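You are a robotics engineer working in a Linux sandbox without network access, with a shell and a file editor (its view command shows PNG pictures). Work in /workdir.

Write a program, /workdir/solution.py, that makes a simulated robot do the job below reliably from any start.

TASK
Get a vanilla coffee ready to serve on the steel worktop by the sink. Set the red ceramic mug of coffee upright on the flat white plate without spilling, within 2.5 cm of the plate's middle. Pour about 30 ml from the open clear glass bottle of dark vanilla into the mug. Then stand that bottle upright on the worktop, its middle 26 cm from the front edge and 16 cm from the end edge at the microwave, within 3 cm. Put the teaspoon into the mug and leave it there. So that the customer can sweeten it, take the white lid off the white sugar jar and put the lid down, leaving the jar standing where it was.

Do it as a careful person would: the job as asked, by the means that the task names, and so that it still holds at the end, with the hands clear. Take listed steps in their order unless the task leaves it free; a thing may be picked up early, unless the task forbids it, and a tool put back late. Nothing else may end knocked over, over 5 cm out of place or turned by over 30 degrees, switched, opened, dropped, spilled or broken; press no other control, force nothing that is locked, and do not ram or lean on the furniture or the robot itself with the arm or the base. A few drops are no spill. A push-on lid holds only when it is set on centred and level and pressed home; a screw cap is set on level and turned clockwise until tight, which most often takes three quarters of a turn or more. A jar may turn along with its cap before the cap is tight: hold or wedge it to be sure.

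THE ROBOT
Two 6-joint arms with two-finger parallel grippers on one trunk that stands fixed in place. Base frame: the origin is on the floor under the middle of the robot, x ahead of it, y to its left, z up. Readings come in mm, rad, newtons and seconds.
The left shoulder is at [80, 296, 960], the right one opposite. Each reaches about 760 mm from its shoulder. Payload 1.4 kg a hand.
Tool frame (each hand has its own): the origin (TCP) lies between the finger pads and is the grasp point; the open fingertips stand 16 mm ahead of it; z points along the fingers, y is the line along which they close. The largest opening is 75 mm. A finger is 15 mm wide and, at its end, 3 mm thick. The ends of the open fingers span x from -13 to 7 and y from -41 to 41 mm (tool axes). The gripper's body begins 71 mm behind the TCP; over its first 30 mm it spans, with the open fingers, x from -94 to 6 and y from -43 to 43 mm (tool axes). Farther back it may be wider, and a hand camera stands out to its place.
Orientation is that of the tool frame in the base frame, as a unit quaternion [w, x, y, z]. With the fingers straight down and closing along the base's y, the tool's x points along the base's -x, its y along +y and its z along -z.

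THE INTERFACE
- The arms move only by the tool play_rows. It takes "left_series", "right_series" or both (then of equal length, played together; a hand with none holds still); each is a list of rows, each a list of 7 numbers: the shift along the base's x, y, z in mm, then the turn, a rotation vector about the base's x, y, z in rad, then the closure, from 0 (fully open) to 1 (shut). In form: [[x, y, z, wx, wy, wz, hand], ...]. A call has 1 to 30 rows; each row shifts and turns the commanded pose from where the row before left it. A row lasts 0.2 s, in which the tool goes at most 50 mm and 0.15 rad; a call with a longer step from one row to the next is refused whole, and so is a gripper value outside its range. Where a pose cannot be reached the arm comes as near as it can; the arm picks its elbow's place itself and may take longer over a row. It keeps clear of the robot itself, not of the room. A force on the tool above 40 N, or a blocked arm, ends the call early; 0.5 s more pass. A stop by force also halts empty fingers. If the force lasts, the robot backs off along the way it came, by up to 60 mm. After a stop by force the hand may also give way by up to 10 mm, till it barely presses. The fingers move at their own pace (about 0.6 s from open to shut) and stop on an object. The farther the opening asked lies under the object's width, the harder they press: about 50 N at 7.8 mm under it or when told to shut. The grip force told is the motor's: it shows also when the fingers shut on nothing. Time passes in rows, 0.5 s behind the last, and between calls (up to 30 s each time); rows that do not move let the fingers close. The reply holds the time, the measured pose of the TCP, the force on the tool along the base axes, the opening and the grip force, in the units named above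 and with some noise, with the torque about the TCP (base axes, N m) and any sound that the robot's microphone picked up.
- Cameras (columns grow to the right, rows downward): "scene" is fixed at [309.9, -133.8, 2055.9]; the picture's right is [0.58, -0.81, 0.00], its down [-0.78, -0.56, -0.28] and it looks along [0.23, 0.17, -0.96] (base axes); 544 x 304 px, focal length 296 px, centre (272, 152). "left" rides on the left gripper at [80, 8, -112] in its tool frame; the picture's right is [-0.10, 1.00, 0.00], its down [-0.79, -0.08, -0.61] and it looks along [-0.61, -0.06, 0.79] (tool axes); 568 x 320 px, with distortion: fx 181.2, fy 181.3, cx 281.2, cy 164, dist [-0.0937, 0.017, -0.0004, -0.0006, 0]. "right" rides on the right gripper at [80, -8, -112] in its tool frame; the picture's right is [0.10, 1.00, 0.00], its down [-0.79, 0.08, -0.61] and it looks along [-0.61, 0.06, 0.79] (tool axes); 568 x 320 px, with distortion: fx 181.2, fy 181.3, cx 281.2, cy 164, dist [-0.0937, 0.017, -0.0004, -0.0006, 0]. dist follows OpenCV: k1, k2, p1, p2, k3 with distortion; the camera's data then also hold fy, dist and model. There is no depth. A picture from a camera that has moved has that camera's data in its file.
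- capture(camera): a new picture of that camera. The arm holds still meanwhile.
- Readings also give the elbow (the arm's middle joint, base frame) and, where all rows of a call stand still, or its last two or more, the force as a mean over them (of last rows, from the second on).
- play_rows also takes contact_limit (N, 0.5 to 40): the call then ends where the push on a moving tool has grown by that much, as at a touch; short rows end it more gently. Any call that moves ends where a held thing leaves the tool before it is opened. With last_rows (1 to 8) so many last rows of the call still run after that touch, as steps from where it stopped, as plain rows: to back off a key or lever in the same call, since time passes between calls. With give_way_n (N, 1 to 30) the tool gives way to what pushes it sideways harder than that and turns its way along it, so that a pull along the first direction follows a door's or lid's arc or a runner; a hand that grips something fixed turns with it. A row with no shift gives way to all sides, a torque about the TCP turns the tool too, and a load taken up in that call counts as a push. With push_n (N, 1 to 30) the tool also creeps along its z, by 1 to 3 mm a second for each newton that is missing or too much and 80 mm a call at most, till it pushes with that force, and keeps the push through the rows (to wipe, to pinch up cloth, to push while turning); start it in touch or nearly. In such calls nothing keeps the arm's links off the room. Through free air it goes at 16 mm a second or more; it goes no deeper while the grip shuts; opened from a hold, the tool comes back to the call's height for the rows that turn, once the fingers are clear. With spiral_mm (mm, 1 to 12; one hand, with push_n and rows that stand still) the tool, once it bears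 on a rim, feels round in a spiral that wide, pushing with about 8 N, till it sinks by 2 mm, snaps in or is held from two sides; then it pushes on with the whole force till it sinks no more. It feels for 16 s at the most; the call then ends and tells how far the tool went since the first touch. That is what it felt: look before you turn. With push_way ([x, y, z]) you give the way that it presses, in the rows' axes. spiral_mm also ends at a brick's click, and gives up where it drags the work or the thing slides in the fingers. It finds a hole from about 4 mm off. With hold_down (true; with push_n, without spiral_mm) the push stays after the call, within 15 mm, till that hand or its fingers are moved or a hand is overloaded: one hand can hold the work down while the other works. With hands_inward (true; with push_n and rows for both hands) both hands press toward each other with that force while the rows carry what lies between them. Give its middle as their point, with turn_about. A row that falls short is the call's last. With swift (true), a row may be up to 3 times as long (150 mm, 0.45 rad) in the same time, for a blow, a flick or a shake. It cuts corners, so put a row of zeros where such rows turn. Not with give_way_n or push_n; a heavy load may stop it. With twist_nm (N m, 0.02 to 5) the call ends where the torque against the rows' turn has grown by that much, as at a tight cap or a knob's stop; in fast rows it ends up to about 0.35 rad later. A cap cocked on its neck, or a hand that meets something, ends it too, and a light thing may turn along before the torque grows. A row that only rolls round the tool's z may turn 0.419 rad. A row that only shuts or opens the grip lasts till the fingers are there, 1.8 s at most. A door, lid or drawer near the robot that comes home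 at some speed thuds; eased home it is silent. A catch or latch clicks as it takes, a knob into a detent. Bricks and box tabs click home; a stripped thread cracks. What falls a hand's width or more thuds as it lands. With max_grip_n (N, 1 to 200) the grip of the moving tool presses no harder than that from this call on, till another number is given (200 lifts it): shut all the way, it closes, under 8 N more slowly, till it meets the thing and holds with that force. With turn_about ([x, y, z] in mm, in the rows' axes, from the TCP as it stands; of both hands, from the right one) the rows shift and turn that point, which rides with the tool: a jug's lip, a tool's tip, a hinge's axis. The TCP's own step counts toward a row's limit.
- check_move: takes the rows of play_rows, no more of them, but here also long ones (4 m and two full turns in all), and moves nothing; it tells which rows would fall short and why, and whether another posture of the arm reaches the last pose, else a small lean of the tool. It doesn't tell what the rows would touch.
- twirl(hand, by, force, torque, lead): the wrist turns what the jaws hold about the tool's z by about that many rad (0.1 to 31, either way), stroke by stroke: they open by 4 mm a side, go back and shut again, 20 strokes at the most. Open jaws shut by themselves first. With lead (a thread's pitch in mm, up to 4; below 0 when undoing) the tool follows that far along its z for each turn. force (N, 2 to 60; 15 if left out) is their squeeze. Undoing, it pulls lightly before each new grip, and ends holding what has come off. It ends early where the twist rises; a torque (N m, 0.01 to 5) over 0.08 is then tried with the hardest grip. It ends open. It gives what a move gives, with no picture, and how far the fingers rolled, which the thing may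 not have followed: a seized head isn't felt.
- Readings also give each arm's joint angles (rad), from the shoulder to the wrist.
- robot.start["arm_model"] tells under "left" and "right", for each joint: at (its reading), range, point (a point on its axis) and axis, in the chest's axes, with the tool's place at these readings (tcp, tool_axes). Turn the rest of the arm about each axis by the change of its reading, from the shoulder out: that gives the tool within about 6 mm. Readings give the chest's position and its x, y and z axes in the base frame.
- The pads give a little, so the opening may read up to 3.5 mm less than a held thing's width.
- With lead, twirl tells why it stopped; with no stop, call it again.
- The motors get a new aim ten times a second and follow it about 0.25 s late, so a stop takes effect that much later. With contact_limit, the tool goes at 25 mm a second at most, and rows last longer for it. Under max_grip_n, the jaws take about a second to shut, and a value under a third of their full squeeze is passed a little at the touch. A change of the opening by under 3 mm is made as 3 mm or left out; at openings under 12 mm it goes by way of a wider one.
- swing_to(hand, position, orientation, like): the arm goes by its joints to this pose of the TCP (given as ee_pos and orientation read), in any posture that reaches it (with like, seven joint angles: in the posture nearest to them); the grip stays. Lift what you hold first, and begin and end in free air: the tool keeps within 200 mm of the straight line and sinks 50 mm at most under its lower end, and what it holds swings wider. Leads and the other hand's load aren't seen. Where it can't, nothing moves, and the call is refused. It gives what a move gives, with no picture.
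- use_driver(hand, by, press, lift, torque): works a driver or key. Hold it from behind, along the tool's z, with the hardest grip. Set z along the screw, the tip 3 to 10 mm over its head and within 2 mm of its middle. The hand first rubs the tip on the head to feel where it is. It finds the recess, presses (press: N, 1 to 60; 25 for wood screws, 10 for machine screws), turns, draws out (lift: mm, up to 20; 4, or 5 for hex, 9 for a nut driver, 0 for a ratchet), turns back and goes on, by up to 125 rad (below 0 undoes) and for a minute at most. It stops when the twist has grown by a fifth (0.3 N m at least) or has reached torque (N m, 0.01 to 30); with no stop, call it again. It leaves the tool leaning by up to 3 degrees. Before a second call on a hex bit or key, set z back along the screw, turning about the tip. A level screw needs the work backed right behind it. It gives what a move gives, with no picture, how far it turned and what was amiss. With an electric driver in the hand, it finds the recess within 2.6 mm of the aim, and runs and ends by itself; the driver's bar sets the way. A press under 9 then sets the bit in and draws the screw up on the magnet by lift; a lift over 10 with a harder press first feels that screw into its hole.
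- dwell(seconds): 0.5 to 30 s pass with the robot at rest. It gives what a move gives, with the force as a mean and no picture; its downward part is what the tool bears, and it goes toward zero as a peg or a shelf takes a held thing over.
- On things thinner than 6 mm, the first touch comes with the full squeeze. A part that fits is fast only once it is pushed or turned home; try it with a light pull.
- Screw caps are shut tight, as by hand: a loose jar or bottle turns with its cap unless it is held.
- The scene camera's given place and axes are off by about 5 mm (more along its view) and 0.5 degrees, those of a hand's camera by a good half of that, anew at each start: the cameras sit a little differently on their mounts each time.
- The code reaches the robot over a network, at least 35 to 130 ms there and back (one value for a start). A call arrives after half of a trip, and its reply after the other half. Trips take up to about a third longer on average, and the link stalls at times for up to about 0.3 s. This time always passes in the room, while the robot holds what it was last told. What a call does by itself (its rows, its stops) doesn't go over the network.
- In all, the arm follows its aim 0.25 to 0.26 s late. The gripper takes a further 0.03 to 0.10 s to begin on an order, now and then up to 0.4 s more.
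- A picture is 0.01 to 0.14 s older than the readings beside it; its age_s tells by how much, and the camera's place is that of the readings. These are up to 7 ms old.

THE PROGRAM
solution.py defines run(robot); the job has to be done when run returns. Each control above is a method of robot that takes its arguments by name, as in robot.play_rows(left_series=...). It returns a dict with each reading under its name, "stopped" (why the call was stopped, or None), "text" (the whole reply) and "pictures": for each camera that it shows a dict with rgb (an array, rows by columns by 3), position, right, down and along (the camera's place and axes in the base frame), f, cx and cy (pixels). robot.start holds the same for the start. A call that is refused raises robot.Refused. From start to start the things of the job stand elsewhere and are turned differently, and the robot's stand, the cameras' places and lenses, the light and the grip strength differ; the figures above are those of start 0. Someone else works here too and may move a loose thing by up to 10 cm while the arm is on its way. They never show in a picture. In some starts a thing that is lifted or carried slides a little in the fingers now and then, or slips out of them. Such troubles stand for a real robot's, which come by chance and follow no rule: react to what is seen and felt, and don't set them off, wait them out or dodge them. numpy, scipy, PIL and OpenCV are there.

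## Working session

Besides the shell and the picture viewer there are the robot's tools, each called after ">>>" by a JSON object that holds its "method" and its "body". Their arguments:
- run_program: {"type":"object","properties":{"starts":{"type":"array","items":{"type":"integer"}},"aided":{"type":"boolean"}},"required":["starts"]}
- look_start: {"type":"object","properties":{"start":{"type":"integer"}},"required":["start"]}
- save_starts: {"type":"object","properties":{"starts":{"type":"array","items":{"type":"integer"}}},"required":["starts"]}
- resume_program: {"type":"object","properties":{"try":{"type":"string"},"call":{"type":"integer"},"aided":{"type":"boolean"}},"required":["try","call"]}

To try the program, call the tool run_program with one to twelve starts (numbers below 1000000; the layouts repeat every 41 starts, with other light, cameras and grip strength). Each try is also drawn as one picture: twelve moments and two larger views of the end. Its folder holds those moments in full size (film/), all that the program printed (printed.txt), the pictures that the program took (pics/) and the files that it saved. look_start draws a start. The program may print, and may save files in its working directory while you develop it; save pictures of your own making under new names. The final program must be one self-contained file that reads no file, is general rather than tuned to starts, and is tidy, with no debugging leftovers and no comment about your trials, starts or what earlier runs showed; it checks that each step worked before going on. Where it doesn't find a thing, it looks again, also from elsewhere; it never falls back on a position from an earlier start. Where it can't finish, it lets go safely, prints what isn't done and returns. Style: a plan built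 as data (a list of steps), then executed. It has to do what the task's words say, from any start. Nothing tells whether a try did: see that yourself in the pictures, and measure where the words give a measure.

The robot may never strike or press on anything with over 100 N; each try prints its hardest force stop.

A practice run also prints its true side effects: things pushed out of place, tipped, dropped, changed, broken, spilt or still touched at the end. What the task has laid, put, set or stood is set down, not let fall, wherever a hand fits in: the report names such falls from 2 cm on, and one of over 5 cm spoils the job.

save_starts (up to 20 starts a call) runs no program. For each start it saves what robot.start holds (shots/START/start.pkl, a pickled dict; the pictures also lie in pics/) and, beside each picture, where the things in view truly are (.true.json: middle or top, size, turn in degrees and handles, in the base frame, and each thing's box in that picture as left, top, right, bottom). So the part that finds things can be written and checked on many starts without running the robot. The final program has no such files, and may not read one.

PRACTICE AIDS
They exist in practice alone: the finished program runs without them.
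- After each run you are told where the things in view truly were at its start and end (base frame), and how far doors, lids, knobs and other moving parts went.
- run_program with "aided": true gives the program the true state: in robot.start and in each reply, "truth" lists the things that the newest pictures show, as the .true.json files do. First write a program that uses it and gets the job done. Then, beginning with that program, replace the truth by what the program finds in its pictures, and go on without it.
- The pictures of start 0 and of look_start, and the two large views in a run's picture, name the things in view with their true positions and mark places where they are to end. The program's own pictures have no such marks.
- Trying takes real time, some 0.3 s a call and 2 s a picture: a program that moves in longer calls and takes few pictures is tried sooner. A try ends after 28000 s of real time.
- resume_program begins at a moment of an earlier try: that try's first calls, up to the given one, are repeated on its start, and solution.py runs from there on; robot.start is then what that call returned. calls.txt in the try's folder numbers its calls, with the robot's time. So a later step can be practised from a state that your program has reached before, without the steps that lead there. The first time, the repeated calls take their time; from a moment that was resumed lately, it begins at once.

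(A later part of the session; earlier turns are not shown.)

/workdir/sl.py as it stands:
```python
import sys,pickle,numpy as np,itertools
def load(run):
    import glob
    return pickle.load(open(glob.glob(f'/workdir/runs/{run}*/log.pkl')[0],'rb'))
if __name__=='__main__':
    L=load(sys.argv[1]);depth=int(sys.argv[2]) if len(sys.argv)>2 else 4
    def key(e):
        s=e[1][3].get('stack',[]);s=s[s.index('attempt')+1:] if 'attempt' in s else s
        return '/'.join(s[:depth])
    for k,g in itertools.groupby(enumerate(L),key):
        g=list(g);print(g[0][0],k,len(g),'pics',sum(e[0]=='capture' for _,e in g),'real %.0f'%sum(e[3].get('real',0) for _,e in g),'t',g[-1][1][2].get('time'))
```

>>> {"method": "run_program", "body": {"starts": [824,828,838,839,843,845,847,849,851,853,854,857]}}

```text
start 824: the program ran to its end; ended at 721 s after 416 calls; force stops 0; side effects: none; picture: runs/026_start824/film.png
truly, at the start (base frame, mm): mug middle [566.0, -180.0, 957.0], turned 90.0 degrees; side plate middle [680.0, 16.0, 920.0], turned 90.0 degrees; vanilla bottle middle [765.0, 177.0, 987.0], turned 63.0 degrees; left back counter worktop top [762.0, 123.0, 910.0], turned -90.0 degrees; teaspoon middle [534.0, -10.0, 917.0], turned -87.0 degrees; sugar jar middle [577.0, 259.0, 978.0], turned 117.0 degrees; brown vanilla cap middle [600.0, 430.0, 918.0], turned 90.0 degrees; white sugar lid middle [577.0, 259.0, 1044.0], turned 117.0 degrees; back counter cupboard door middle [501.0, 178.0, 515.0], turned to 0.0 degrees (shut 0.0, open 94.0); microwave timer dial middle [630.0, 647.0, 948.0], turned to 0.0 degrees (shut 0.0, open 300.0); microwave power dial middle [630.0, 647.0, 1045.0], turned to 180.0 degrees (shut 0.0, open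 180.0)
truly, at the end (base frame, mm): mug middle [677.0, 28.0, 964.0], turned 56.0 degrees; side plate middle [680.0, 16.0, 920.0], turned 90.0 degrees; vanilla bottle middle [707.0, 339.0, 987.0], turned 89.0 degrees; left back counter worktop top [762.0, 123.0, 910.0], turned -90.0 degrees; teaspoon middle [685.0, -2.0, 988.0], turned 150.0 degrees; sugar jar middle [581.0, 256.0, 978.0], turned 116.0 degrees
truly, parts that move: back counter cupboard door turns from 0 (shut) to 94 (open) degrees: 0 at the start, 0 to 0 on the way, 0 at the end; microwave timer dial turns from 0 (shut) to 300 (open) degrees: 0 at the start, 0 to 0 on the way, 0 at the end; microwave power dial turns from 0 (shut) to 180 (open) degrees: 180 at the start, 180 to 180 on the way, 180 at the end; washing-up liquid pump slides from 0 (shut) to 14 (open) mm: -0 at the start, -0 to -0 on the way, -0 at the end
Trouble (pour 30 ml of vanilla into the mug): nothing more arrives in the mug; the bottle may have turned in the fingers
Trouble (pour 30 ml of vanilla into the mug): nothing more arrives in the mug; the bottle may have turned in the fingers
All is done.
calls 417 real 2521 cpu 121

start 828: the program ran to its end; ended at 534 s after 313 calls; force stops 0; side effects: none; picture: runs/026_start828/film.png
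truly, at the start (base frame, mm): mug middle [546.0, -114.0, 957.0], turned 90.0 degrees; side plate middle [705.0, 56.0, 920.0], turned -90.0 degrees; vanilla bottle middle [666.0, 362.0, 987.0], turned -24.0 degrees; left back counter worktop top [762.0, 223.0, 910.0], turned -90.0 degrees; teaspoon middle [487.0, 71.0, 917.0], turned -86.0 degrees; white sugar lid middle [564.0, 294.0, 1044.0], turned 65.0 degrees; brown vanilla cap middle [600.0, 530.0, 918.0], turned 90.0 degrees; back counter cupboard door middle [501.0, 278.0, 515.0], turned to 0.0 degrees (shut 0.0, open 94.0)
truly, at the end (base frame, mm): mug middle [710.0, 59.0, 964.0], turned 24.0 degrees; side plate middle [705.0, 56.0, 920.0], turned -91.0 degrees; vanilla bottle middle [703.0, 435.0, 987.0], turned 30.0 degrees; left back counter worktop top [762.0, 223.0, 910.0], turned -90.0 degrees; teaspoon middle [708.0, 38.0, 986.0], turned 176.0 degrees; sugar jar middle [568.0, 289.0, 978.0], turned 67.0 degrees
truly, parts that move: back counter cupboard door turns from 0 (shut) to 94 (open) degrees: 0 at the start, 0 to 0 on the way, 0 at the end; washing-up liquid pump slides from 0 (shut) to 14 (open) mm: -0 at the start, -0 to -0 on the way, -0 at the end; microwave power dial turns from 0 (shut) to 180 (open) degrees: 180 at the start, 180 to 180 on the way, 180 at the end; microwave timer dial turns from 0 (shut) to 300 (open) degrees: 0 at the start, 0 to 0 on the way, 0 at the end; tap spout turns from 0 (shut) to 60 (open) degrees: 0 at the start, 0 to 0 on the way, 0 at the end
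Trouble (set the mug on the plate): something has been moved
Trouble (put the teaspoon into the mug): something has been moved
Trouble (set the mug on the plate): no free way was found
Trouble (set the mug on the plate): no free way was found
Trouble (set the mug on the plate): no free way was found
Trouble (set the mug on the plate): no free way was found
Trouble (set the mug on the plate): no free way was found
Trouble (set the mug on the plate): no free way was found
Trouble (set the mug on the plate): no free way was found
All is done.
calls 314 real 1784 cpu 119

start 838: the program ran to its end; ended at 359 s after 221 calls; force stops 0; side effects: none; picture: runs/026_start838/film.png
truly, at the start (base frame, mm): mug middle [604.0, -125.0, 957.0], turned 90.0 degrees; side plate middle [580.0, 64.0, 920.0], turned 90.0 degrees; vanilla bottle middle [696.0, 383.0, 987.0], turned 141.0 degrees; left back counter worktop top [662.0, 223.0, 910.0], turned -90.0 degrees; teaspoon middle [364.0, 8.0, 917.0], turned -89.0 degrees; sugar jar middle [396.0, 155.0, 978.0], turned -158.0 degrees; brown vanilla cap middle [500.0, 530.0, 918.0], turned 90.0 degrees; white sugar lid middle [396.0, 155.0, 1044.0], turned -158.0 degrees; back counter cupboard door middle [401.0, 278.0, 515.0], turned to 0.0 degrees (shut 0.0, open 94.0); plug middle [896.0, -260.0, 926.0], turned -90.0 degrees; microwave timer dial middle [530.0, 746.0, 948.0], turned to 0.0 degrees (shut 0.0, open 300.0); left back counter sink cupboard door middle [401.0, -238.0, 443.0], turned to 0.0 degrees (shut 0.0, open 94.0)
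truly, at the end (base frame, mm): mug middle [580.0, 73.0, 964.0], turned 71.0 degrees; side plate middle [580.0, 64.0, 920.0], turned 90.0 degrees; vanilla bottle middle [618.0, 434.0, 987.0], turned 150.0 degrees; left back counter worktop top [662.0, 223.0, 910.0], turned -90.0 degrees; teaspoon middle [588.0, 67.0, 984.0], turned -153.0 degrees; sugar jar middle [396.0, 156.0, 978.0], turned -159.0 degrees; white sugar lid middle [477.0, 266.0, 925.0], turned -91.0 degrees; brown vanilla cap middle [500.0, 530.0, 918.0], turned 90.0 degrees
truly, parts that move: back counter cupboard door turns from 0 (shut) to 94 (open) degrees: 0 at the start, 0 to 0 on the way, 0 at the end; microwave timer dial turns from 0 (shut) to 300 (open) degrees: 0 at the start, 0 to 0 on the way, 0 at the end; left back counter sink cupboard door turns from 0 (shut) to 94 (open) degrees: 0 at the start, 0 to 0 on the way, 0 at the end; tap spout turns from 0 (shut) to 60 (open) degrees: 0 at the start, 0 to 0 on the way, 0 at the end; washing-up liquid pump slides from 0 (shut) to 14 (open) mm: -0 at the start, -0 to -0 on the way, -0 at the end; tap lever turns from 0 (shut) to 40 (open) degrees: -0 at the start, -0 to -0 on the way, -0 at the end; microwave power dial turns from 0 (shut) to 180 (open) degrees: 180 at the start, 180 to 180 on the way, 180 at the end
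All is done.
calls 222 real 1285 cpu 49

start 839: the program ran to its end; ended at 370 s after 217 calls; force stops 0; side effects: none; picture: runs/026_start839/film.png
truly, at the start (base frame, mm): mug middle [596.0, -321.0, 957.0], turned 90.0 degrees; side plate middle [617.0, -90.0, 920.0], turned 90.0 degrees; vanilla bottle middle [703.0, 220.0, 987.0], turned -108.0 degrees; left back counter worktop top [612.0, -27.0, 910.0], turned -90.0 degrees; teaspoon middle [398.0, -165.0, 917.0], turned -20.0 degrees; sugar jar middle [450.0, 190.0, 978.0], turned -19.0 degrees; white sugar lid middle [450.0, 190.0, 1044.0], turned -19.0 degrees; brown vanilla cap middle [450.0, 280.0, 918.0], turned 90.0 degrees; microwave power dial middle [480.0, 497.0, 1045.0], turned to 180.0 degrees (shut 0.0, open 180.0); microwave timer dial middle [480.0, 497.0, 948.0], turned to 0.0 degrees (shut 0.0, open 300.0)
truly, at the end (base frame, mm): mug middle [623.0, -79.0, 964.0], turned 109.0 degrees; side plate middle [617.0, -90.0, 920.0], turned 90.0 degrees; vanilla bottle middle [566.0, 178.0, 987.0], turned -155.0 degrees; left back counter worktop top [612.0, -27.0, 910.0], turned -90.0 degrees; teaspoon middle [650.0, -91.0, 987.0], turned -167.0 degrees; sugar jar middle [450.0, 192.0, 978.0], turned -19.0 degrees; microwave power dial middle [480.0, 497.0, 1045.0], turned to 180.0 degrees (shut 0.0, open 180.0); brown vanilla cap middle [450.0, 280.0, 918.0], turned 90.0 degrees; microwave timer dial middle [480.0, 497.0, 948.0], turned to 0.0 degrees (shut 0.0, open 300.0); white sugar lid middle [389.0, 70.0, 925.0], turned 12.0 degrees
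truly, parts that move: microwave power dial turns from 0 (shut) to 180 (open) degrees: 180 at the start, 180 to 180 on the way, 180 at the end; microwave timer dial turns from 0 (shut) to 300 (open) degrees: 0 at the start, 0 to 0 on the way, 0 at the end; washing-up liquid pump slides from 0 (shut) to 14 (open) mm: -0 at the start, -0 to -0 on the way, -0 at the end; tap spout turns from 0 (shut) to 60 (open) degrees: 0 at the start, 0 to 0 on the way, 0 at the end; microwave door turns from 0 (shut) to 100 (open) degrees: 0 at the start, 0 to 0 on the way, 0 at the end
All is done.
calls 218 real 1343 cpu 63

start 843: the program ran to its end; ended at 467 s after 273 calls; force stops 0; side effects: none; picture: runs/026_start843/film.png
truly, at the start (base frame, mm): mug middle [681.0, -395.0, 957.0], turned 90.0 degrees; side plate middle [561.0, -190.0, 920.0], turned 90.0 degrees; vanilla bottle middle [683.0, 29.0, 987.0], turned 158.0 degrees; left back counter worktop top [612.0, -128.0, 910.0], turned -90.0 degrees; teaspoon middle [342.0, -157.0, 917.0], turned 107.0 degrees; sugar jar middle [466.0, -2.0, 978.0], turned 176.0 degrees; microwave power dial middle [480.0, 396.0, 1045.0], turned to 180.0 degrees (shut 0.0, open 180.0); brown vanilla cap middle [450.0, 180.0, 918.0], turned 90.0 degrees; white sugar lid middle [466.0, -2.0, 1044.0], turned 176.0 degrees; microwave door middle [508.0, 626.0, 992.0], turned to 0.0 degrees (shut 0.0, open 100.0)
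truly, at the end (base frame, mm): mug middle [561.0, -180.0, 964.0], turned 118.0 degrees; side plate middle [561.0, -190.0, 920.0], turned 90.0 degrees; vanilla bottle middle [561.0, 88.0, 987.0], turned 121.0 degrees; left back counter worktop top [612.0, -128.0, 910.0], turned -90.0 degrees; teaspoon middle [585.0, -194.0, 984.0], turned -167.0 degrees; sugar jar middle [470.0, 0.0, 978.0], turned 176.0 degrees; microwave power dial middle [480.0, 396.0, 1045.0], turned to 180.0 degrees (shut 0.0, open 180.0); microwave timer dial middle [480.0, 396.0, 948.0], turned to 0.0 degrees (shut 0.0, open 300.0); white sugar lid middle [397.0, 127.0, 925.0], turned -41.0 degrees; brown vanilla cap middle [450.0, 180.0, 918.0], turned 90.0 degrees; microwave door middle [508.0, 626.0, 992.0], turned to 0.0 degrees (shut 0.0, open 100.0)
truly, parts that move: microwave power dial turns from 0 (shut) to 180 (open) degrees: 180 at the start, 180 to 180 on the way, 180 at the end; microwave door turns from 0 (shut) to 100 (open) degrees: 0 at the start, 0 to 0 on the way, 0 at the end; microwave timer dial turns from 0 (shut) to 300 (open) degrees: 0 at the start, 0 to 0 on the way, 0 at the end; washing-up liquid pump slides from 0 (shut) to 14 (open) mm: -0 at the start, -0 to -0 on the way, -0 at the end; tap spout turns from 0 (shut) to 60 (open) degrees: 0 at the start, 0 to 0 on the way, 0 at the end
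Trouble (put the teaspoon into the mug): the fingers have missed the spoon
Trouble (put the teaspoon into the mug): the fingers have missed the spoon
All is done.
calls 274 real 1538 cpu 82

start 845: the program ran to its end; ended at 392 s after 229 calls; force stops 0; side effects: none; picture: runs/026_start845/film.png
truly, at the start (base frame, mm): mug middle [471.0, -434.0, 958.0], turned 90.0 degrees; side plate middle [580.0, -234.0, 920.0], turned 90.0 degrees; vanilla bottle middle [773.0, 10.0, 987.0], turned 103.0 degrees; left back counter worktop top [662.0, -77.0, 910.0], turned -90.0 degrees; teaspoon middle [420.0, -294.0, 917.0], turned -180.0 degrees; sugar jar middle [408.0, -188.0, 978.0], turned -166.0 degrees; brown vanilla cap middle [500.0, 230.0, 918.0], turned 90.0 degrees; microwave timer dial middle [530.0, 446.0, 948.0], turned to 0.0 degrees (shut 0.0, open 300.0); microwave power dial middle [530.0, 446.0, 1045.0], turned to 180.0 degrees (shut 0.0, open 180.0)
truly, at the end (base frame, mm): mug middle [581.0, -225.0, 964.0], turned 118.0 degrees; side plate middle [580.0, -234.0, 920.0], turned 90.0 degrees; vanilla bottle middle [613.0, 143.0, 987.0], turned 118.0 degrees; left back counter worktop top [662.0, -77.0, 910.0], turned -90.0 degrees; teaspoon middle [610.0, -241.0, 987.0], turned 178.0 degrees; sugar jar middle [406.0, -189.0, 978.0], turned -166.0 degrees; white sugar lid middle [447.0, -363.0, 925.0], turned 119.0 degrees; microwave power dial middle [530.0, 446.0, 1045.0], turned to 180.0 degrees (shut 0.0, open 180.0); brown vanilla cap middle [500.0, 230.0, 918.0], turned 90.0 degrees; microwave timer dial middle [530.0, 446.0, 948.0], turned to 0.0 degrees (shut 0.0, open 300.0)
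truly, parts that move: microwave timer dial turns from 0 (shut) to 300 (open) degrees: 0 at the start, 0 to 0 on the way, 0 at the end; microwave power dial turns from 0 (shut) to 180 (open) degrees: 180 at the start, 180 to 180 on the way, 180 at the end; washing-up liquid pump slides from 0 (shut) to 14 (open) mm: -0 at the start, -0 to -0 on the way, -0 at the end
All is done.
calls 230 real 1352 cpu 61

start 847: the program ran to its end; ended at 398 s after 231 calls; force stops 0; side effects: none; picture: runs/026_start847/film.png
truly, at the start (base frame, mm): mug middle [620.0, -439.0, 957.0], turned 90.0 degrees; side plate middle [613.0, -190.0, 920.0], turned 90.0 degrees; vanilla bottle middle [790.0, 46.0, 987.0], turned -100.0 degrees; left back counter worktop top [612.0, -128.0, 910.0], turned -90.0 degrees; teaspoon middle [395.0, -260.0, 917.0], turned 150.0 degrees; sugar jar middle [438.0, -99.0, 978.0], turned 66.0 degrees; microwave power dial middle [480.0, 396.0, 1045.0], turned to 180.0 degrees (shut 0.0, open 180.0); microwave timer dial middle [480.0, 396.0, 948.0], turned to 0.0 degrees (shut 0.0, open 300.0); brown vanilla cap middle [450.0, 180.0, 918.0], turned 90.0 degrees; microwave door middle [508.0, 626.0, 992.0], turned to 0.0 degrees (shut 0.0, open 100.0); white sugar lid middle [438.0, -99.0, 1044.0], turned 66.0 degrees
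truly, at the end (base frame, mm): mug middle [618.0, -183.0, 964.0], turned 103.0 degrees; side plate middle [613.0, -190.0, 920.0], turned 90.0 degrees; vanilla bottle middle [565.0, 92.0, 987.0], turned -85.0 degrees; left back counter worktop top [612.0, -128.0, 910.0], turned -90.0 degrees; teaspoon middle [641.0, -199.0, 985.0], turned -165.0 degrees; sugar jar middle [439.0, -100.0, 978.0], turned 66.0 degrees; microwave power dial middle [480.0, 396.0, 1045.0], turned to 180.0 degrees (shut 0.0, open 180.0); white sugar lid middle [429.0, -229.0, 925.0], turned -2.0 degrees; microwave timer dial middle [480.0, 396.0, 948.0], turned to 0.0 degrees (shut 0.0, open 300.0); brown vanilla cap middle [450.0, 180.0, 918.0], turned 90.0 degrees; microwave door middle [508.0, 626.0, 992.0], turned to 0.0 degrees (shut 0.0, open 100.0)
truly, parts that move: microwave power dial turns from 0 (shut) to 180 (open) degrees: 180 at the start, 180 to 180 on the way, 180 at the end; microwave timer dial turns from 0 (shut) to 300 (open) degrees: 0 at the start, 0 to 0 on the way, 0 at the end; microwave door turns from 0 (shut) to 100 (open) degrees: 0 at the start, 0 to 0 on the way, 0 at the end; washing-up liquid pump slides from 0 (shut) to 14 (open) mm: -0 at the start, -0 to -0 on the way, -0 at the end; tap spout turns from 0 (shut) to 60 (open) degrees: 0 at the start, 0 to 0 on the way, 0 at the end
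All is done.
calls 232 real 1383 cpu 64

start 849: the program ran to its end; ended at 786 s after 393 calls; force stops 0; side effects: teaspoon is still touched; picture: runs/026_start849/film.png
truly, at the start (base frame, mm): mug middle [533.0, -275.0, 957.0], turned 90.0 degrees; side plate middle [698.0, -47.0, 920.0], turned 88.0 degrees; vanilla bottle middle [662.0, 146.0, 987.0], turned -17.0 degrees; left back counter worktop top [662.0, 23.0, 910.0], turned -90.0 degrees; teaspoon middle [490.0, -66.0, 917.0], turned 43.0 degrees; sugar jar middle [491.0, 88.0, 978.0], turned -41.0 degrees; brown vanilla cap middle [500.0, 330.0, 918.0], turned 90.0 degrees; white sugar lid middle [491.0, 88.0, 1044.0], turned -41.0 degrees; microwave timer dial middle [530.0, 547.0, 948.0], turned to 0.0 degrees (shut 0.0, open 300.0); microwave power dial middle [530.0, 547.0, 1045.0], turned to 180.0 degrees (shut 0.0, open 180.0); back counter cupboard door middle [401.0, 78.0, 515.0], turned to 0.0 degrees (shut 0.0, open 94.0)
truly, at the end (base frame, mm): mug middle [719.0, -37.0, 964.0], turned 57.0 degrees; side plate middle [698.0, -47.0, 920.0], turned 88.0 degrees; vanilla bottle middle [618.0, 236.0, 987.0], turned 35.0 degrees; left back counter worktop top [662.0, 23.0, 910.0], turned -90.0 degrees; teaspoon middle [709.0, -55.0, 1107.0], turned 140.0 degrees; sugar jar middle [491.0, 88.0, 978.0], turned -41.0 degrees; washing-up liquid pump middle [892.0, -200.0, 1094.0], slid to -0.0 (shut 0.0, open 14.0); white sugar lid middle [491.0, 88.0, 1044.0], turned -41.0 degrees; cereal bowl middle [893.0, 20.0, 944.0], turned 90.0 degrees; washing-up liquid middle [900.0, -200.0, 992.0], turned -90.0 degrees; brown vanilla cap middle [500.0, 330.0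, 918.0], turned 90.0 degrees; microwave plug middle [962.0, 240.0, 1080.0], turned -90.0 degrees; microwave power dial middle [530.0, 547.0, 1045.0], turned to 180.0 degrees (shut 0.0, open 180.0); microwave timer dial middle [530.0, 547.0, 948.0], turned to 0.0 degrees (shut 0.0, open 300.0)
truly, parts that move: microwave timer dial turns from 0 (shut) to 300 (open) degrees: 0 at the start, 0 to 0 on the way, 0 at the end; microwave power dial turns from 0 (shut) to 180 (open) degrees: 180 at the start, 180 to 180 on the way, 180 at the end; back counter cupboard door turns from 0 (shut) to 94 (open) degrees: 0 at the start, 0 to 0 on the way, 0 at the end; washing-up liquid pump slides from 0 (shut) to 14 (open) mm: -0 at the start, -0 to -0 on the way, -0 at the end
y was found
Trouble (find the things): no free way was found
Trouble (find the things): no free way was found
Trouble (find the things): no free way was found
Trouble (find the things): no free way was found
Trouble (find the things): no free way was found
Trouble (find the things): no free way was found
Trouble (set the mug on the plate): no free way was found
Trouble (set the mug on the plate): no free way was found
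Trouble (set the mug on the plate): no free way was found
Trouble (set the mug on the plate): no free way was found
Trouble (set the mug on the plate): no free way was found
Trouble (set the mug on the plate): no free way was found
Trouble (set the mug on the plate): no free way was found
Trouble (set the mug on the plate): no free way was found
Trouble (put the teaspoon into the mug): the mug is not in sight
Trouble (put the teaspoon into the mug): the mug is not in sight
Trouble (put the teaspoon into the mug): the mug is not in sight
Trouble (put the teaspoon into the mug): the mug is not in sight
Trouble (put the teaspoon into the mug): the mug is not in sight
Trouble (put the teaspoon into the mug): the mug is not in sight
Trouble (put the teaspoon into the mug): the mug is not in sight
Trouble (put the teaspoon into the mug): the mug is not in sight
Trouble (take the lid off the sugar jar): no free way was found
Trouble (take the lid off the sugar jar): no free way was found
Trouble (take the lid off the sugar jar): no free way was found
Trouble (take the lid off the sugar jar): no free way was found
Trouble (take the lid off the sugar jar): no free way was found
Trouble (take the lid off the sugar jar): no free way was found
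Trouble (take the lid off the sugar jar): no free way was found
Trouble (take the lid off the sugar jar): no free way was found
Trouble (take the lid off the sugar jar): no free way was found
Trouble (put the lid down): no free way was found
Trouble (put the lid down): no free way was found
Trouble (put the lid down): no free way was found
Trouble (put the lid down): no free way was found
Trouble (put the lid down): no free way was found
Trouble (put the lid down): no free way was found
Trouble (put the lid down): no free way was found
Trouble (put the lid down): no free way was found
Trouble (put the lid down): no free way was found
Trouble (let go): no free way was found
Not done: set the mug on the plate; put the teaspoon into the mug; take the lid off the sugar jar; put the lid down
calls 394 real 2542 cpu 433

start 851: the program ran to its end; ended at 476 s after 288 calls; force stops 0; side effects: none; picture: runs/026_start851/film.png
truly, at the start (base frame, mm): mug middle [627.0, -67.0, 957.0], turned 90.0 degrees; side plate middle [619.0, 160.0, 920.0], turned 90.0 degrees; vanilla bottle middle [752.0, 462.0, 987.0], turned 177.0 degrees; left back counter worktop top [662.0, 223.0, 910.0], turned -90.0 degrees; teaspoon middle [431.0, 52.0, 917.0], turned 22.0 degrees; sugar jar middle [433.0, 228.0, 978.0], turned -39.0 degrees; white sugar lid middle [433.0, 228.0, 1044.0], turned -39.0 degrees; brown vanilla cap middle [500.0, 530.0, 918.0], turned 90.0 degrees; back counter cupboard door middle [401.0, 278.0, 515.0], turned to 0.0 degrees (shut 0.0, open 94.0); plug middle [896.0, -260.0, 926.0], turned -90.0 degrees; left back counter sink cupboard door middle [401.0, -238.0, 443.0], turned to 0.0 degrees (shut 0.0, open 94.0)
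truly, at the end (base frame, mm): mug middle [614.0, 166.0, 964.0], turned 123.0 degrees; side plate middle [619.0, 160.0, 920.0], turned 90.0 degrees; vanilla bottle middle [614.0, 430.0, 987.0], turned 176.0 degrees; left back counter worktop top [662.0, 223.0, 910.0], turned -90.0 degrees; teaspoon middle [636.0, 144.0, 983.0], turned 166.0 degrees; sugar jar middle [436.0, 225.0, 978.0], turned -29.0 degrees; white sugar lid middle [490.0, 322.0, 925.0], turned 106.0 degrees; brown vanilla cap middle [500.0, 530.0, 918.0], turned 90.0 degrees
truly, parts that move: back counter cupboard door turns from 0 (shut) to 94 (open) degrees: 0 at the start, 0 to 0 on the way, 0 at the end; left back counter sink cupboard door turns from 0 (shut) to 94 (open) degrees: 0 at the start, 0 to 0 on the way, 0 at the end; tap spout turns from 0 (shut) to 60 (open) degrees: 0 at the start, 0 to 0 on the way, 0 at the end; washing-up liquid pump slides from 0 (shut) to 14 (open) mm: -0 at the start, -0 to -0 on the way, -0 at the end; microwave power dial turns from 0 (shut) to 180 (open) degrees: 180 at the start, 180 to 180 on the way, 180 at the end; microwave timer dial turns from 0 (shut) to 300 (open) degrees: 0 at the start, 0 to 0 on the way, 0 at the end
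Trouble (put the teaspoon into the mug): something has been moved
All is done.
calls 289 real 1626 cpu 86

start 853: the program ran to its end; ended at 839 s after 475 calls; force stops 0; side effects: none; picture: runs/026_start853/film.png
truly, at the start (base frame, mm): mug middle [498.0, -357.0, 957.0], turned 90.0 degrees; side plate middle [530.0, -131.0, 920.0], turned 90.0 degrees; vanilla bottle middle [574.0, 34.0, 987.0], turned -179.0 degrees; left back counter worktop top [612.0, -27.0, 910.0], turned -90.0 degrees; teaspoon middle [321.0, -169.0, 917.0], turned -82.0 degrees; sugar jar middle [472.0, 77.0, 978.0], turned -139.0 degrees; brown vanilla cap middle [450.0, 280.0, 918.0], turned 90.0 degrees; microwave power dial middle [480.0, 497.0, 1045.0], turned to 180.0 degrees (shut 0.0, open 180.0); microwave timer dial middle [480.0, 497.0, 948.0], turned to 0.0 degrees (shut 0.0, open 300.0); white sugar lid middle [472.0, 77.0, 1044.0], turned -139.0 degrees
truly, at the end (base frame, mm): mug middle [524.0, -126.0, 964.0], turned 125.0 degrees; side plate middle [530.0, -131.0, 920.0], turned 90.0 degrees; vanilla bottle middle [577.0, 182.0, 987.0], turned -153.0 degrees; left back counter worktop top [612.0, -27.0, 910.0], turned -90.0 degrees; teaspoon middle [553.0, -135.0, 986.0], turned -163.0 degrees; sugar jar middle [474.0, 77.0, 978.0], turned -136.0 degrees; white sugar lid middle [399.0, 196.0, 925.0], turned -18.0 degrees; microwave power dial middle [480.0, 497.0, 1045.0], turned to 180.0 degrees (shut 0.0, open 180.0); brown vanilla cap middle [450.0, 280.0, 918.0], turned 90.0 degrees; microwave timer dial middle [480.0, 497.0, 948.0], turned to 0.0 degrees (shut 0.0, open 300.0)
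truly, parts that move: microwave power dial turns from 0 (shut) to 180 (open) degrees: 180 at the start, 180 to 180 on the way, 180 at the end; microwave timer dial turns from 0 (shut) to 300 (open) degrees: 0 at the start, 0 to 0 on the way, 0 at the end; washing-up liquid pump slides from 0 (shut) to 14 (open) mm: -0 at the start, -0 to -0 on the way, -0 at the end; tap spout turns from 0 (shut) to 60 (open) degrees: 0 at the start, 0 to 0 on the way, 0 at the end
Trouble (set the mug on the plate): the right arm was stopped: stopped in row 9 (right hand): the held thing left the tool; the commanded pose is now the measured one
Trouble (set the mug on the plate): the right arm was stopped: stopped in row 8 (right hand): the held thing left the tool; the commanded pose is now the measured one
Trouble (pour 30 ml of vanilla into the mug): nothing more arrives in the mug; the bottle may have turned in the fingers
Trouble (put the teaspoon into the mug): the fingers have missed the spoon
Trouble (put the teaspoon into the mug): the fingers have missed the spoon
Trouble (put the teaspoon into the mug): the fingers have missed the spoon
All is done.
calls 476 real 2524 cpu 180

start 854: the program ran to its end; ended at 1036 s after 563 calls; force stops 0; side effects: none; picture: runs/026_start854/film.png
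truly, at the start (base frame, mm): mug middle [583.0, -290.0, 957.0], turned 90.0 degrees; side plate middle [445.0, 15.0, 920.0], turned 86.0 degrees; vanilla bottle middle [680.0, 203.0, 987.0], turned -18.0 degrees; left back counter worktop top [612.0, -27.0, 910.0], turned -90.0 degrees; teaspoon middle [414.0, -237.0, 917.0], turned -163.0 degrees; sugar jar middle [467.0, 198.0, 978.0], turned -17.0 degrees; brown vanilla cap middle [450.0, 280.0, 918.0], turned 90.0 degrees; white sugar lid middle [467.0, 198.0, 1044.0], turned -17.0 degrees; microwave power dial middle [480.0, 497.0, 1045.0], turned to 180.0 degrees (shut 0.0, open 180.0); microwave timer dial middle [480.0, 497.0, 948.0], turned to 0.0 degrees (shut 0.0, open 300.0)
truly, at the end (base frame, mm): mug middle [449.0, 25.0, 964.0], turned 121.0 degrees; side plate middle [445.0, 15.0, 920.0], turned 86.0 degrees; vanilla bottle middle [560.0, 185.0, 987.0], turned -20.0 degrees; left back counter worktop top [612.0, -27.0, 910.0], turned -90.0 degrees; teaspoon middle [466.0, 23.0, 984.0], turned -132.0 degrees; sugar jar middle [461.0, 202.0, 978.0], turned -13.0 degrees; brown vanilla cap middle [433.0, 271.0, 918.0], turned 112.0 degrees; microwave power dial middle [480.0, 497.0, 1045.0], turned to 180.0 degrees (shut 0.0, open 180.0); microwave timer dial middle [480.0, 497.0, 948.0], turned to 0.0 degrees (shut 0.0, open 300.0); white sugar lid middle [525.0, 288.0, 925.0], turned 129.0 degrees
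truly, parts that move: microwave power dial turns from 0 (shut) to 180 (open) degrees: 180 at the start, 180 to 180 on the way, 180 at the end; microwave timer dial turns from 0 (shut) to 300 (open) degrees: 0 at the start, 0 to 0 on the way, 0 at the end; washing-up liquid pump slides from 0 (shut) to 14 (open) mm: -0 at the start, -0 to -0 on the way, -0 at the end; microwave door turns from 0 (shut) to 100 (open) degrees: 0 at the start, 0 to 0 on the way, 0 at the end
Trouble (pour 30 ml of vanilla into the mug): the bottle has slid in the fingers
Trouble (pour 30 ml of vanilla into the mug): the bottle has slid in the fingers
Trouble (pour 30 ml of vanilla into the mug): the bottle has slid in the fingers
Trouble (pour 30 ml of vanilla into the mug): the bottle has slid in the fingers
Trouble (pour 30 ml of vanilla into the mug): the bottle has slid in the fingers
All is done.
calls 564 real 3419 cpu 289

start 857: the program ran to its end; ended at 765 s after 426 calls; force stops 0; side effects: none; picture: runs/026_start857/film.png
truly, at the start (base frame, mm): mug middle [709.0, -411.0, 957.0], turned 90.0 degrees; side plate middle [679.0, -240.0, 920.0], turned 90.0 degrees; vanilla bottle middle [747.0, -34.0, 987.0], turned -76.0 degrees; left back counter worktop top [662.0, -178.0, 910.0], turned -90.0 degrees; teaspoon middle [562.0, -418.0, 917.0], turned -43.0 degrees; sugar jar middle [504.0, -140.0, 978.0], turned -88.0 degrees; microwave timer dial middle [530.0, 346.0, 948.0], turned to 0.0 degrees (shut 0.0, open 300.0); brown vanilla cap middle [500.0, 130.0, 918.0], turned 90.0 degrees; microwave power dial middle [530.0, 346.0, 1045.0], turned to 180.0 degrees (shut 0.0, open 180.0); white sugar lid middle [504.0, -140.0, 1044.0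], turned -88.0 degrees; microwave door middle [558.0, 576.0, 992.0], turned to 0.0 degrees (shut 0.0, open 100.0); back counter cupboard door middle [401.0, -122.0, 515.0], turned to 0.0 degrees (shut 0.0, open 94.0)
truly, at the end (base frame, mm): mug middle [685.0, -228.0, 964.0], turned 104.0 degrees; side plate middle [679.0, -240.0, 920.0], turned 90.0 degrees; vanilla bottle middle [616.0, 44.0, 987.0], turned -51.0 degrees; left back counter worktop top [662.0, -178.0, 910.0], turned -90.0 degrees; teaspoon middle [710.0, -245.0, 986.0], turned 178.0 degrees; sugar jar middle [503.0, -138.0, 978.0], turned -88.0 degrees; microwave power dial middle [530.0, 346.0, 1045.0], turned to 180.0 degrees (shut 0.0, open 180.0); white sugar lid middle [443.0, -249.0, 925.0], turned -156.0 degrees; microwave timer dial middle [530.0, 346.0, 948.0], turned to 0.0 degrees (shut 0.0, open 300.0); brown vanilla cap middle [500.0, 130.0, 918.0], turned 90.0 degrees; microwave door middle [558.0, 576.0, 992.0], turned to 0.0 degrees (shut 0.0, open 100.0)
truly, parts that move: microwave timer dial turns from 0 (shut) to 300 (open) degrees: 0 at the start, 0 to 0 on the way, 0 at the end; microwave power dial turns from 0 (shut) to 180 (open) degrees: 180 at the start, 180 to 180 on the way, 180 at the end; microwave door turns from 0 (shut) to 100 (open) degrees: 0 at the start, 0 to 0 on the way, 0 at the end; back counter cupboard door turns from 0 (shut) to 94 (open) degrees: 0 at the start, 0 to 0 on the way, 0 at the end; washing-up liquid pump slides from 0 (shut) to 14 (open) mm: -0 at the start, -0 to -0 on the way, -0 at the end
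Trouble (pour 30 ml of vanilla into the mug): the left arm was stopped: stopped in row 5 (left hand): the held thing left the tool; the commanded pose is now the measured one
Trouble (pour 30 ml of vanilla into the mug): the bottle has slid in the fingers
Trouble (pour 30 ml of vanilla into the mug): the bottle has slid in the fingers
Trouble (put the teaspoon into the mug): the fingers have missed the spoon
All is done.
calls 427 real 2445 cpu 144
```

```bash
cd /workdir; grep FAIL /tmp/offall101.txt; uniq -c runs/026_start849/printed.txt | cut -c1-200 | head -20; cat ev.py; python ev.py 026_start849 | sed -n '1,400p' | awk 'NR>0' | tail -n +1 | wc -l
```

```text
 8 [bottle[590. 405.]]mugL25:17 mugL35:21 mugL35:-848 FAIL set the mug : no hand can take the mug | 31 249 5s
      2 Trouble (pour 30 ml of vanilla into the mug): something has been moved
      1 Trouble (put the teaspoon into the mug): something has been moved
      7 Trouble (find the things): no free way was found
      8 Trouble (set the mug on the plate): no free way was found
      8 Trouble (put the teaspoon into the mug): the mug is not in sight
      9 Trouble (take the lid off the sugar jar): no free way was found
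      9 Trouble (put the lid down): no free way was found
      1 Trouble (let go): no free way was found
      1 Not done: set the mug on the plate; put the teaspoon into the mug; take the lid off the sugar jar; put the lid down
      1 calls 394 real 2542 cpu 433
"""index of captures / events: python ev.py RUN [substr]"""
from sl import load
import sys,itertools
L=load(sys.argv[1]);sub=sys.argv[2] if len(sys.argv)>2 else ''
def key(e):
    s=e[1][3].get('stack',[]);s=s[s.index('attempt')+1:] if 'attempt' in s else s
    return '/'.join(x[:8] for x in s if x not in('follow','slide','play','call','take','holding','stand','proceed','look','settle','shift_to'))
for k,g in itertools.groupby(enumerate(L),key):
    g=list(g)
    if sub in k: print(g[0][0],k,' '.join((str(i)+e[1]['camera'][0]) if e[0]=='capture' else '.' for i,e in g))
111
```

View /workdir/runs/026_start849/film.png

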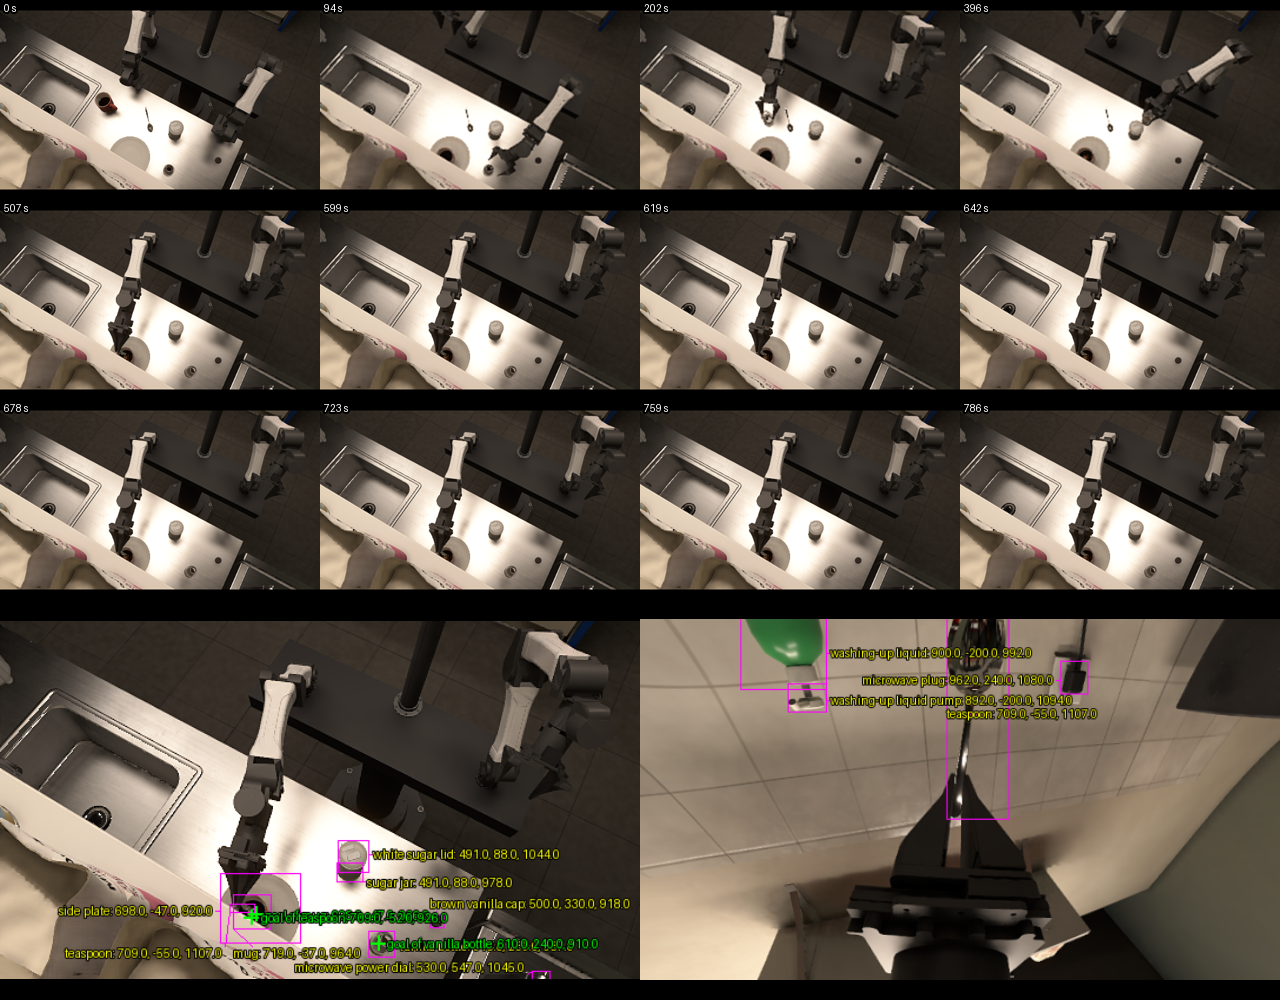

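```bash
cd /workdir && cat t37.py; cat pv.py; python ev.py 026_start849 | sed -n '12,75p' | cut -c1-130; python t37.py 026_start849 026_start828 | cut -c1-250 | head -30
```

```text
"""what was judged moved: python t37.py RUN..."""
from pv import *
for run in sys.argv[1:]:
    L=rl2(run);prev=None
    for i,(n,kw,o,t) in enumerate(L):
        th=t.get('things')
        if not th: continue
        if prev:
            for k in th:
                if k in prev and apart(th[k][0],prev[k][0])>8: print(run,i,'/'.join(L[i-1][3]['stack'][3:6]),k,origin(prev[k][0]).round(),prev[k][1],'->',origin(th[k][0]).round(),th[k][1])
        prev=th
"""pictures of a run with the world's overlay: python pv.py RUN cols scale idx..."""
from dv import *
import glob
def rl2(run): return rlog(glob.glob(f'/workdir/runs/{run}*/log.pkl')[0].split('/')[-2])
def state(L,i):
    """world and view as they were at call i (a capture)"""
    rd=dict(L[0][2]);arms=both_arms(None,rd);f=Feed();w=World(f,arms)
    for n,kw,o,t in L[1:i+1]:
        if n!='capture': rd.update(o)
    n,kw,o,t=L[i]
    for k,c in w.cameras.items(): c.correct(t['errors'][k])
    for s,a in arms.items():
        d=t['arms'][s];a.held=d['held'];a.grasp=None if d['grasp'] is None else Grasp(d['grasp'],None,None,0,(0,99),0)
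    w.corner=t['corner']
    for k,(p,s) in t['things'].items(): w.put(k,p,s)
    f.o=o
    return w,(w.take(kw['camera']) if n=='capture' else None)
def overlay(L,i,scale=1,plain=False):
    w,v=state(L,i);items=[(t.shape,t.pose) for t in w.things.values()]+[(SHAPES[a.held],a.held_pose) for a in w.arms.values() if a.held]
    return np.ascontiguousarray(draw(v,[] if plain else items,scale=scale))
if __name__=='__main__':
    L=rl2(sys.argv[1]);ix=[int(x) for x in sys.argv[4:]]
    cv2.imwrite('v/a.png',mont([overlay(L,abs(i),float(sys.argv[3]),i<0) for i in ix],int(sys.argv[2]),ix))
41 set_mug/set_down/let_go .
42 review/park/travel .
43 review 43s 44l 45r
46 pour/pick/close_on/travel . 47l . 49l . 51l
52 pour/pick/close_on . .
54 pour/pick/close_on/grip .
55 pour/pick/held_wal 55l
56 pour/pick/lift .
57 pour/set_down/lower/carry .
58 pour/set_down/lower/carry/steady .
59 pour/set_down/lower/touch_do . .
61 pour/set_down/let_go/relax .
62 pour/set_down/let_go/grip .
63 pour/set_down/let_go .
64 pour/review/park/travel .
65 pour/review 65s 66l 67r
68 pour/pick/close_on/travel . 69r 70s . 72r . 74r
75 pour/pick/close_on . .
77 pour/pick/close_on/grip .
78 pour/pick/held_wal 78r
79 pour/pick/lift .
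80 pour/carry . 81s 82l 83r . 85s 86l 87r
88 review 88s 89l 90r
91 pour/put_asid/set_down/lower/carry .
92 pour/put_asid/set_down/lower/touch_do . .
94 pour/put_asid/set_down/let_go/relax .
95 pour/put_asid/set_down/let_go/grip .
96 pour/put_asid/set_down/let_go .
97 pour/put_asid/review/park/travel .
98 pour/put_asid/review 98s 99l 100r
101 pour/pick/close_on/travel . 102r . 104r . 106r
107 pour/pick/close_on . .
109 pour/pick/close_on/grip .
110 pour/pick/held_wal 110r
111 pour/pick/lift .
112 pour/carry . 113s 114l 115r
116 review 116s 117l 118r
119 pour/put_asid/set_down/lower/carry .
120 pour/put_asid/set_down/lower/touch_do . .
122 pour/put_asid/set_down/let_go/relax .
123 pour/put_asid/set_down/let_go/grip .
124 pour/put_asid/set_down/let_go .
125 pour/put_asid/review/park/travel .
126 pour/put_asid/review 126s 127l 128r
129 pour/pick/close_on/travel . 130r . 132r . 134r
135 pour/pick/close_on . .
137 pour/pick/close_on/grip .
138 pour/pick/held_wal 138r
139 pour/pick/lift .
140 pour/carry . 141s 142l 143r . 145s 146l 147r
148 pour/held_wal 148r
149 pour/travel . 150l . 152l . 154l
155 pour/dose 155l . 157l . . 160l . . 163l . . 166l . . 169l . . 172l . 174l
175 pour/dose/check_bo/held_wal 175r
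176 pour/dose . . . . . 181l
182 pour/dose/check_bo/held_wal 182r
183 pour/dose . . . . 187l
188 pour/dose/check_bo/held_wal 188r
189 review/park/travel . .
191 review 191s 192l 193r
194 stand_bo/put_asid/set_down/lower/carry .
195 stand_bo/put_asid/set_down/lower/touch_do . .
197 stand_bo/put_asid/set_down/let_go/relax .
198 stand_bo/put_asid/set_down/let_go/grip .
026_start849 68 pour/holding/review soap [ 904. -198.  910.] True -> [ 884. -202.  910.] True
026_start849 88 pour/carry/proceed mug [694. -60. 919.] False -> [720. -53. 919.] True
026_start849 91 review/look/take soap [ 884. -202.  910.] True -> [ 881. -186.  910.] True
026_start849 101 pour/holding/put_aside soap [ 881. -186.  910.] True -> [ 896. -199.  910.] True
026_start849 116 pour/carry/proceed soap [ 896. -199.  910.] True -> [ 883. -185.  910.] True
026_start849 119 review/look/take soap [ 883. -185.  910.] True -> [ 867. -177.  910.] True
026_start849 129 pour/holding/put_aside soap [ 867. -177.  910.] True -> [ 891. -200.  910.] True
026_start849 244 survey/follow/play soap [ 891. -200.  910.] True -> [ 909. -200.  910.] True
026_start849 244 survey/follow/play bowl [901.  20. 910.] True -> [909.  18. 910.] True
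026_start849 289 dip_spoon/travel/proceed soap [ 909. -200.  910.] True -> [ 860. -169.  910.] True
026_start849 334 review/look/take soap [ 860. -169.  910.] True -> [ 871. -157.  910.] True
026_start828 31 set_mug/stand/set_down soap [992.  -1. 910.] True -> [1005.  -11.  910.] True
026_start828 45 survey/clear_hands/put_aside mug [542. -62. 910.] False -> [549. -69. 910.] True
026_start828 58 survey/follow/play soap [1005.  -11.  910.] True -> [993.   0. 910.] True
026_start828 182 dip_spoon/holding/review spoon [476.  90. 910.] False -> [468.  91. 910.] True
026_start828 205 dip_spoon/travel/proceed mug [690.  51. 919.] True -> [667.  33. 919.] True
026_start828 242 review/look/take mug [667.  33. 919.] True -> [689.  52. 919.] True
026_start828 255 survey/follow/play bottle [707. 437. 910.] True -> [699. 433. 910.] True
```

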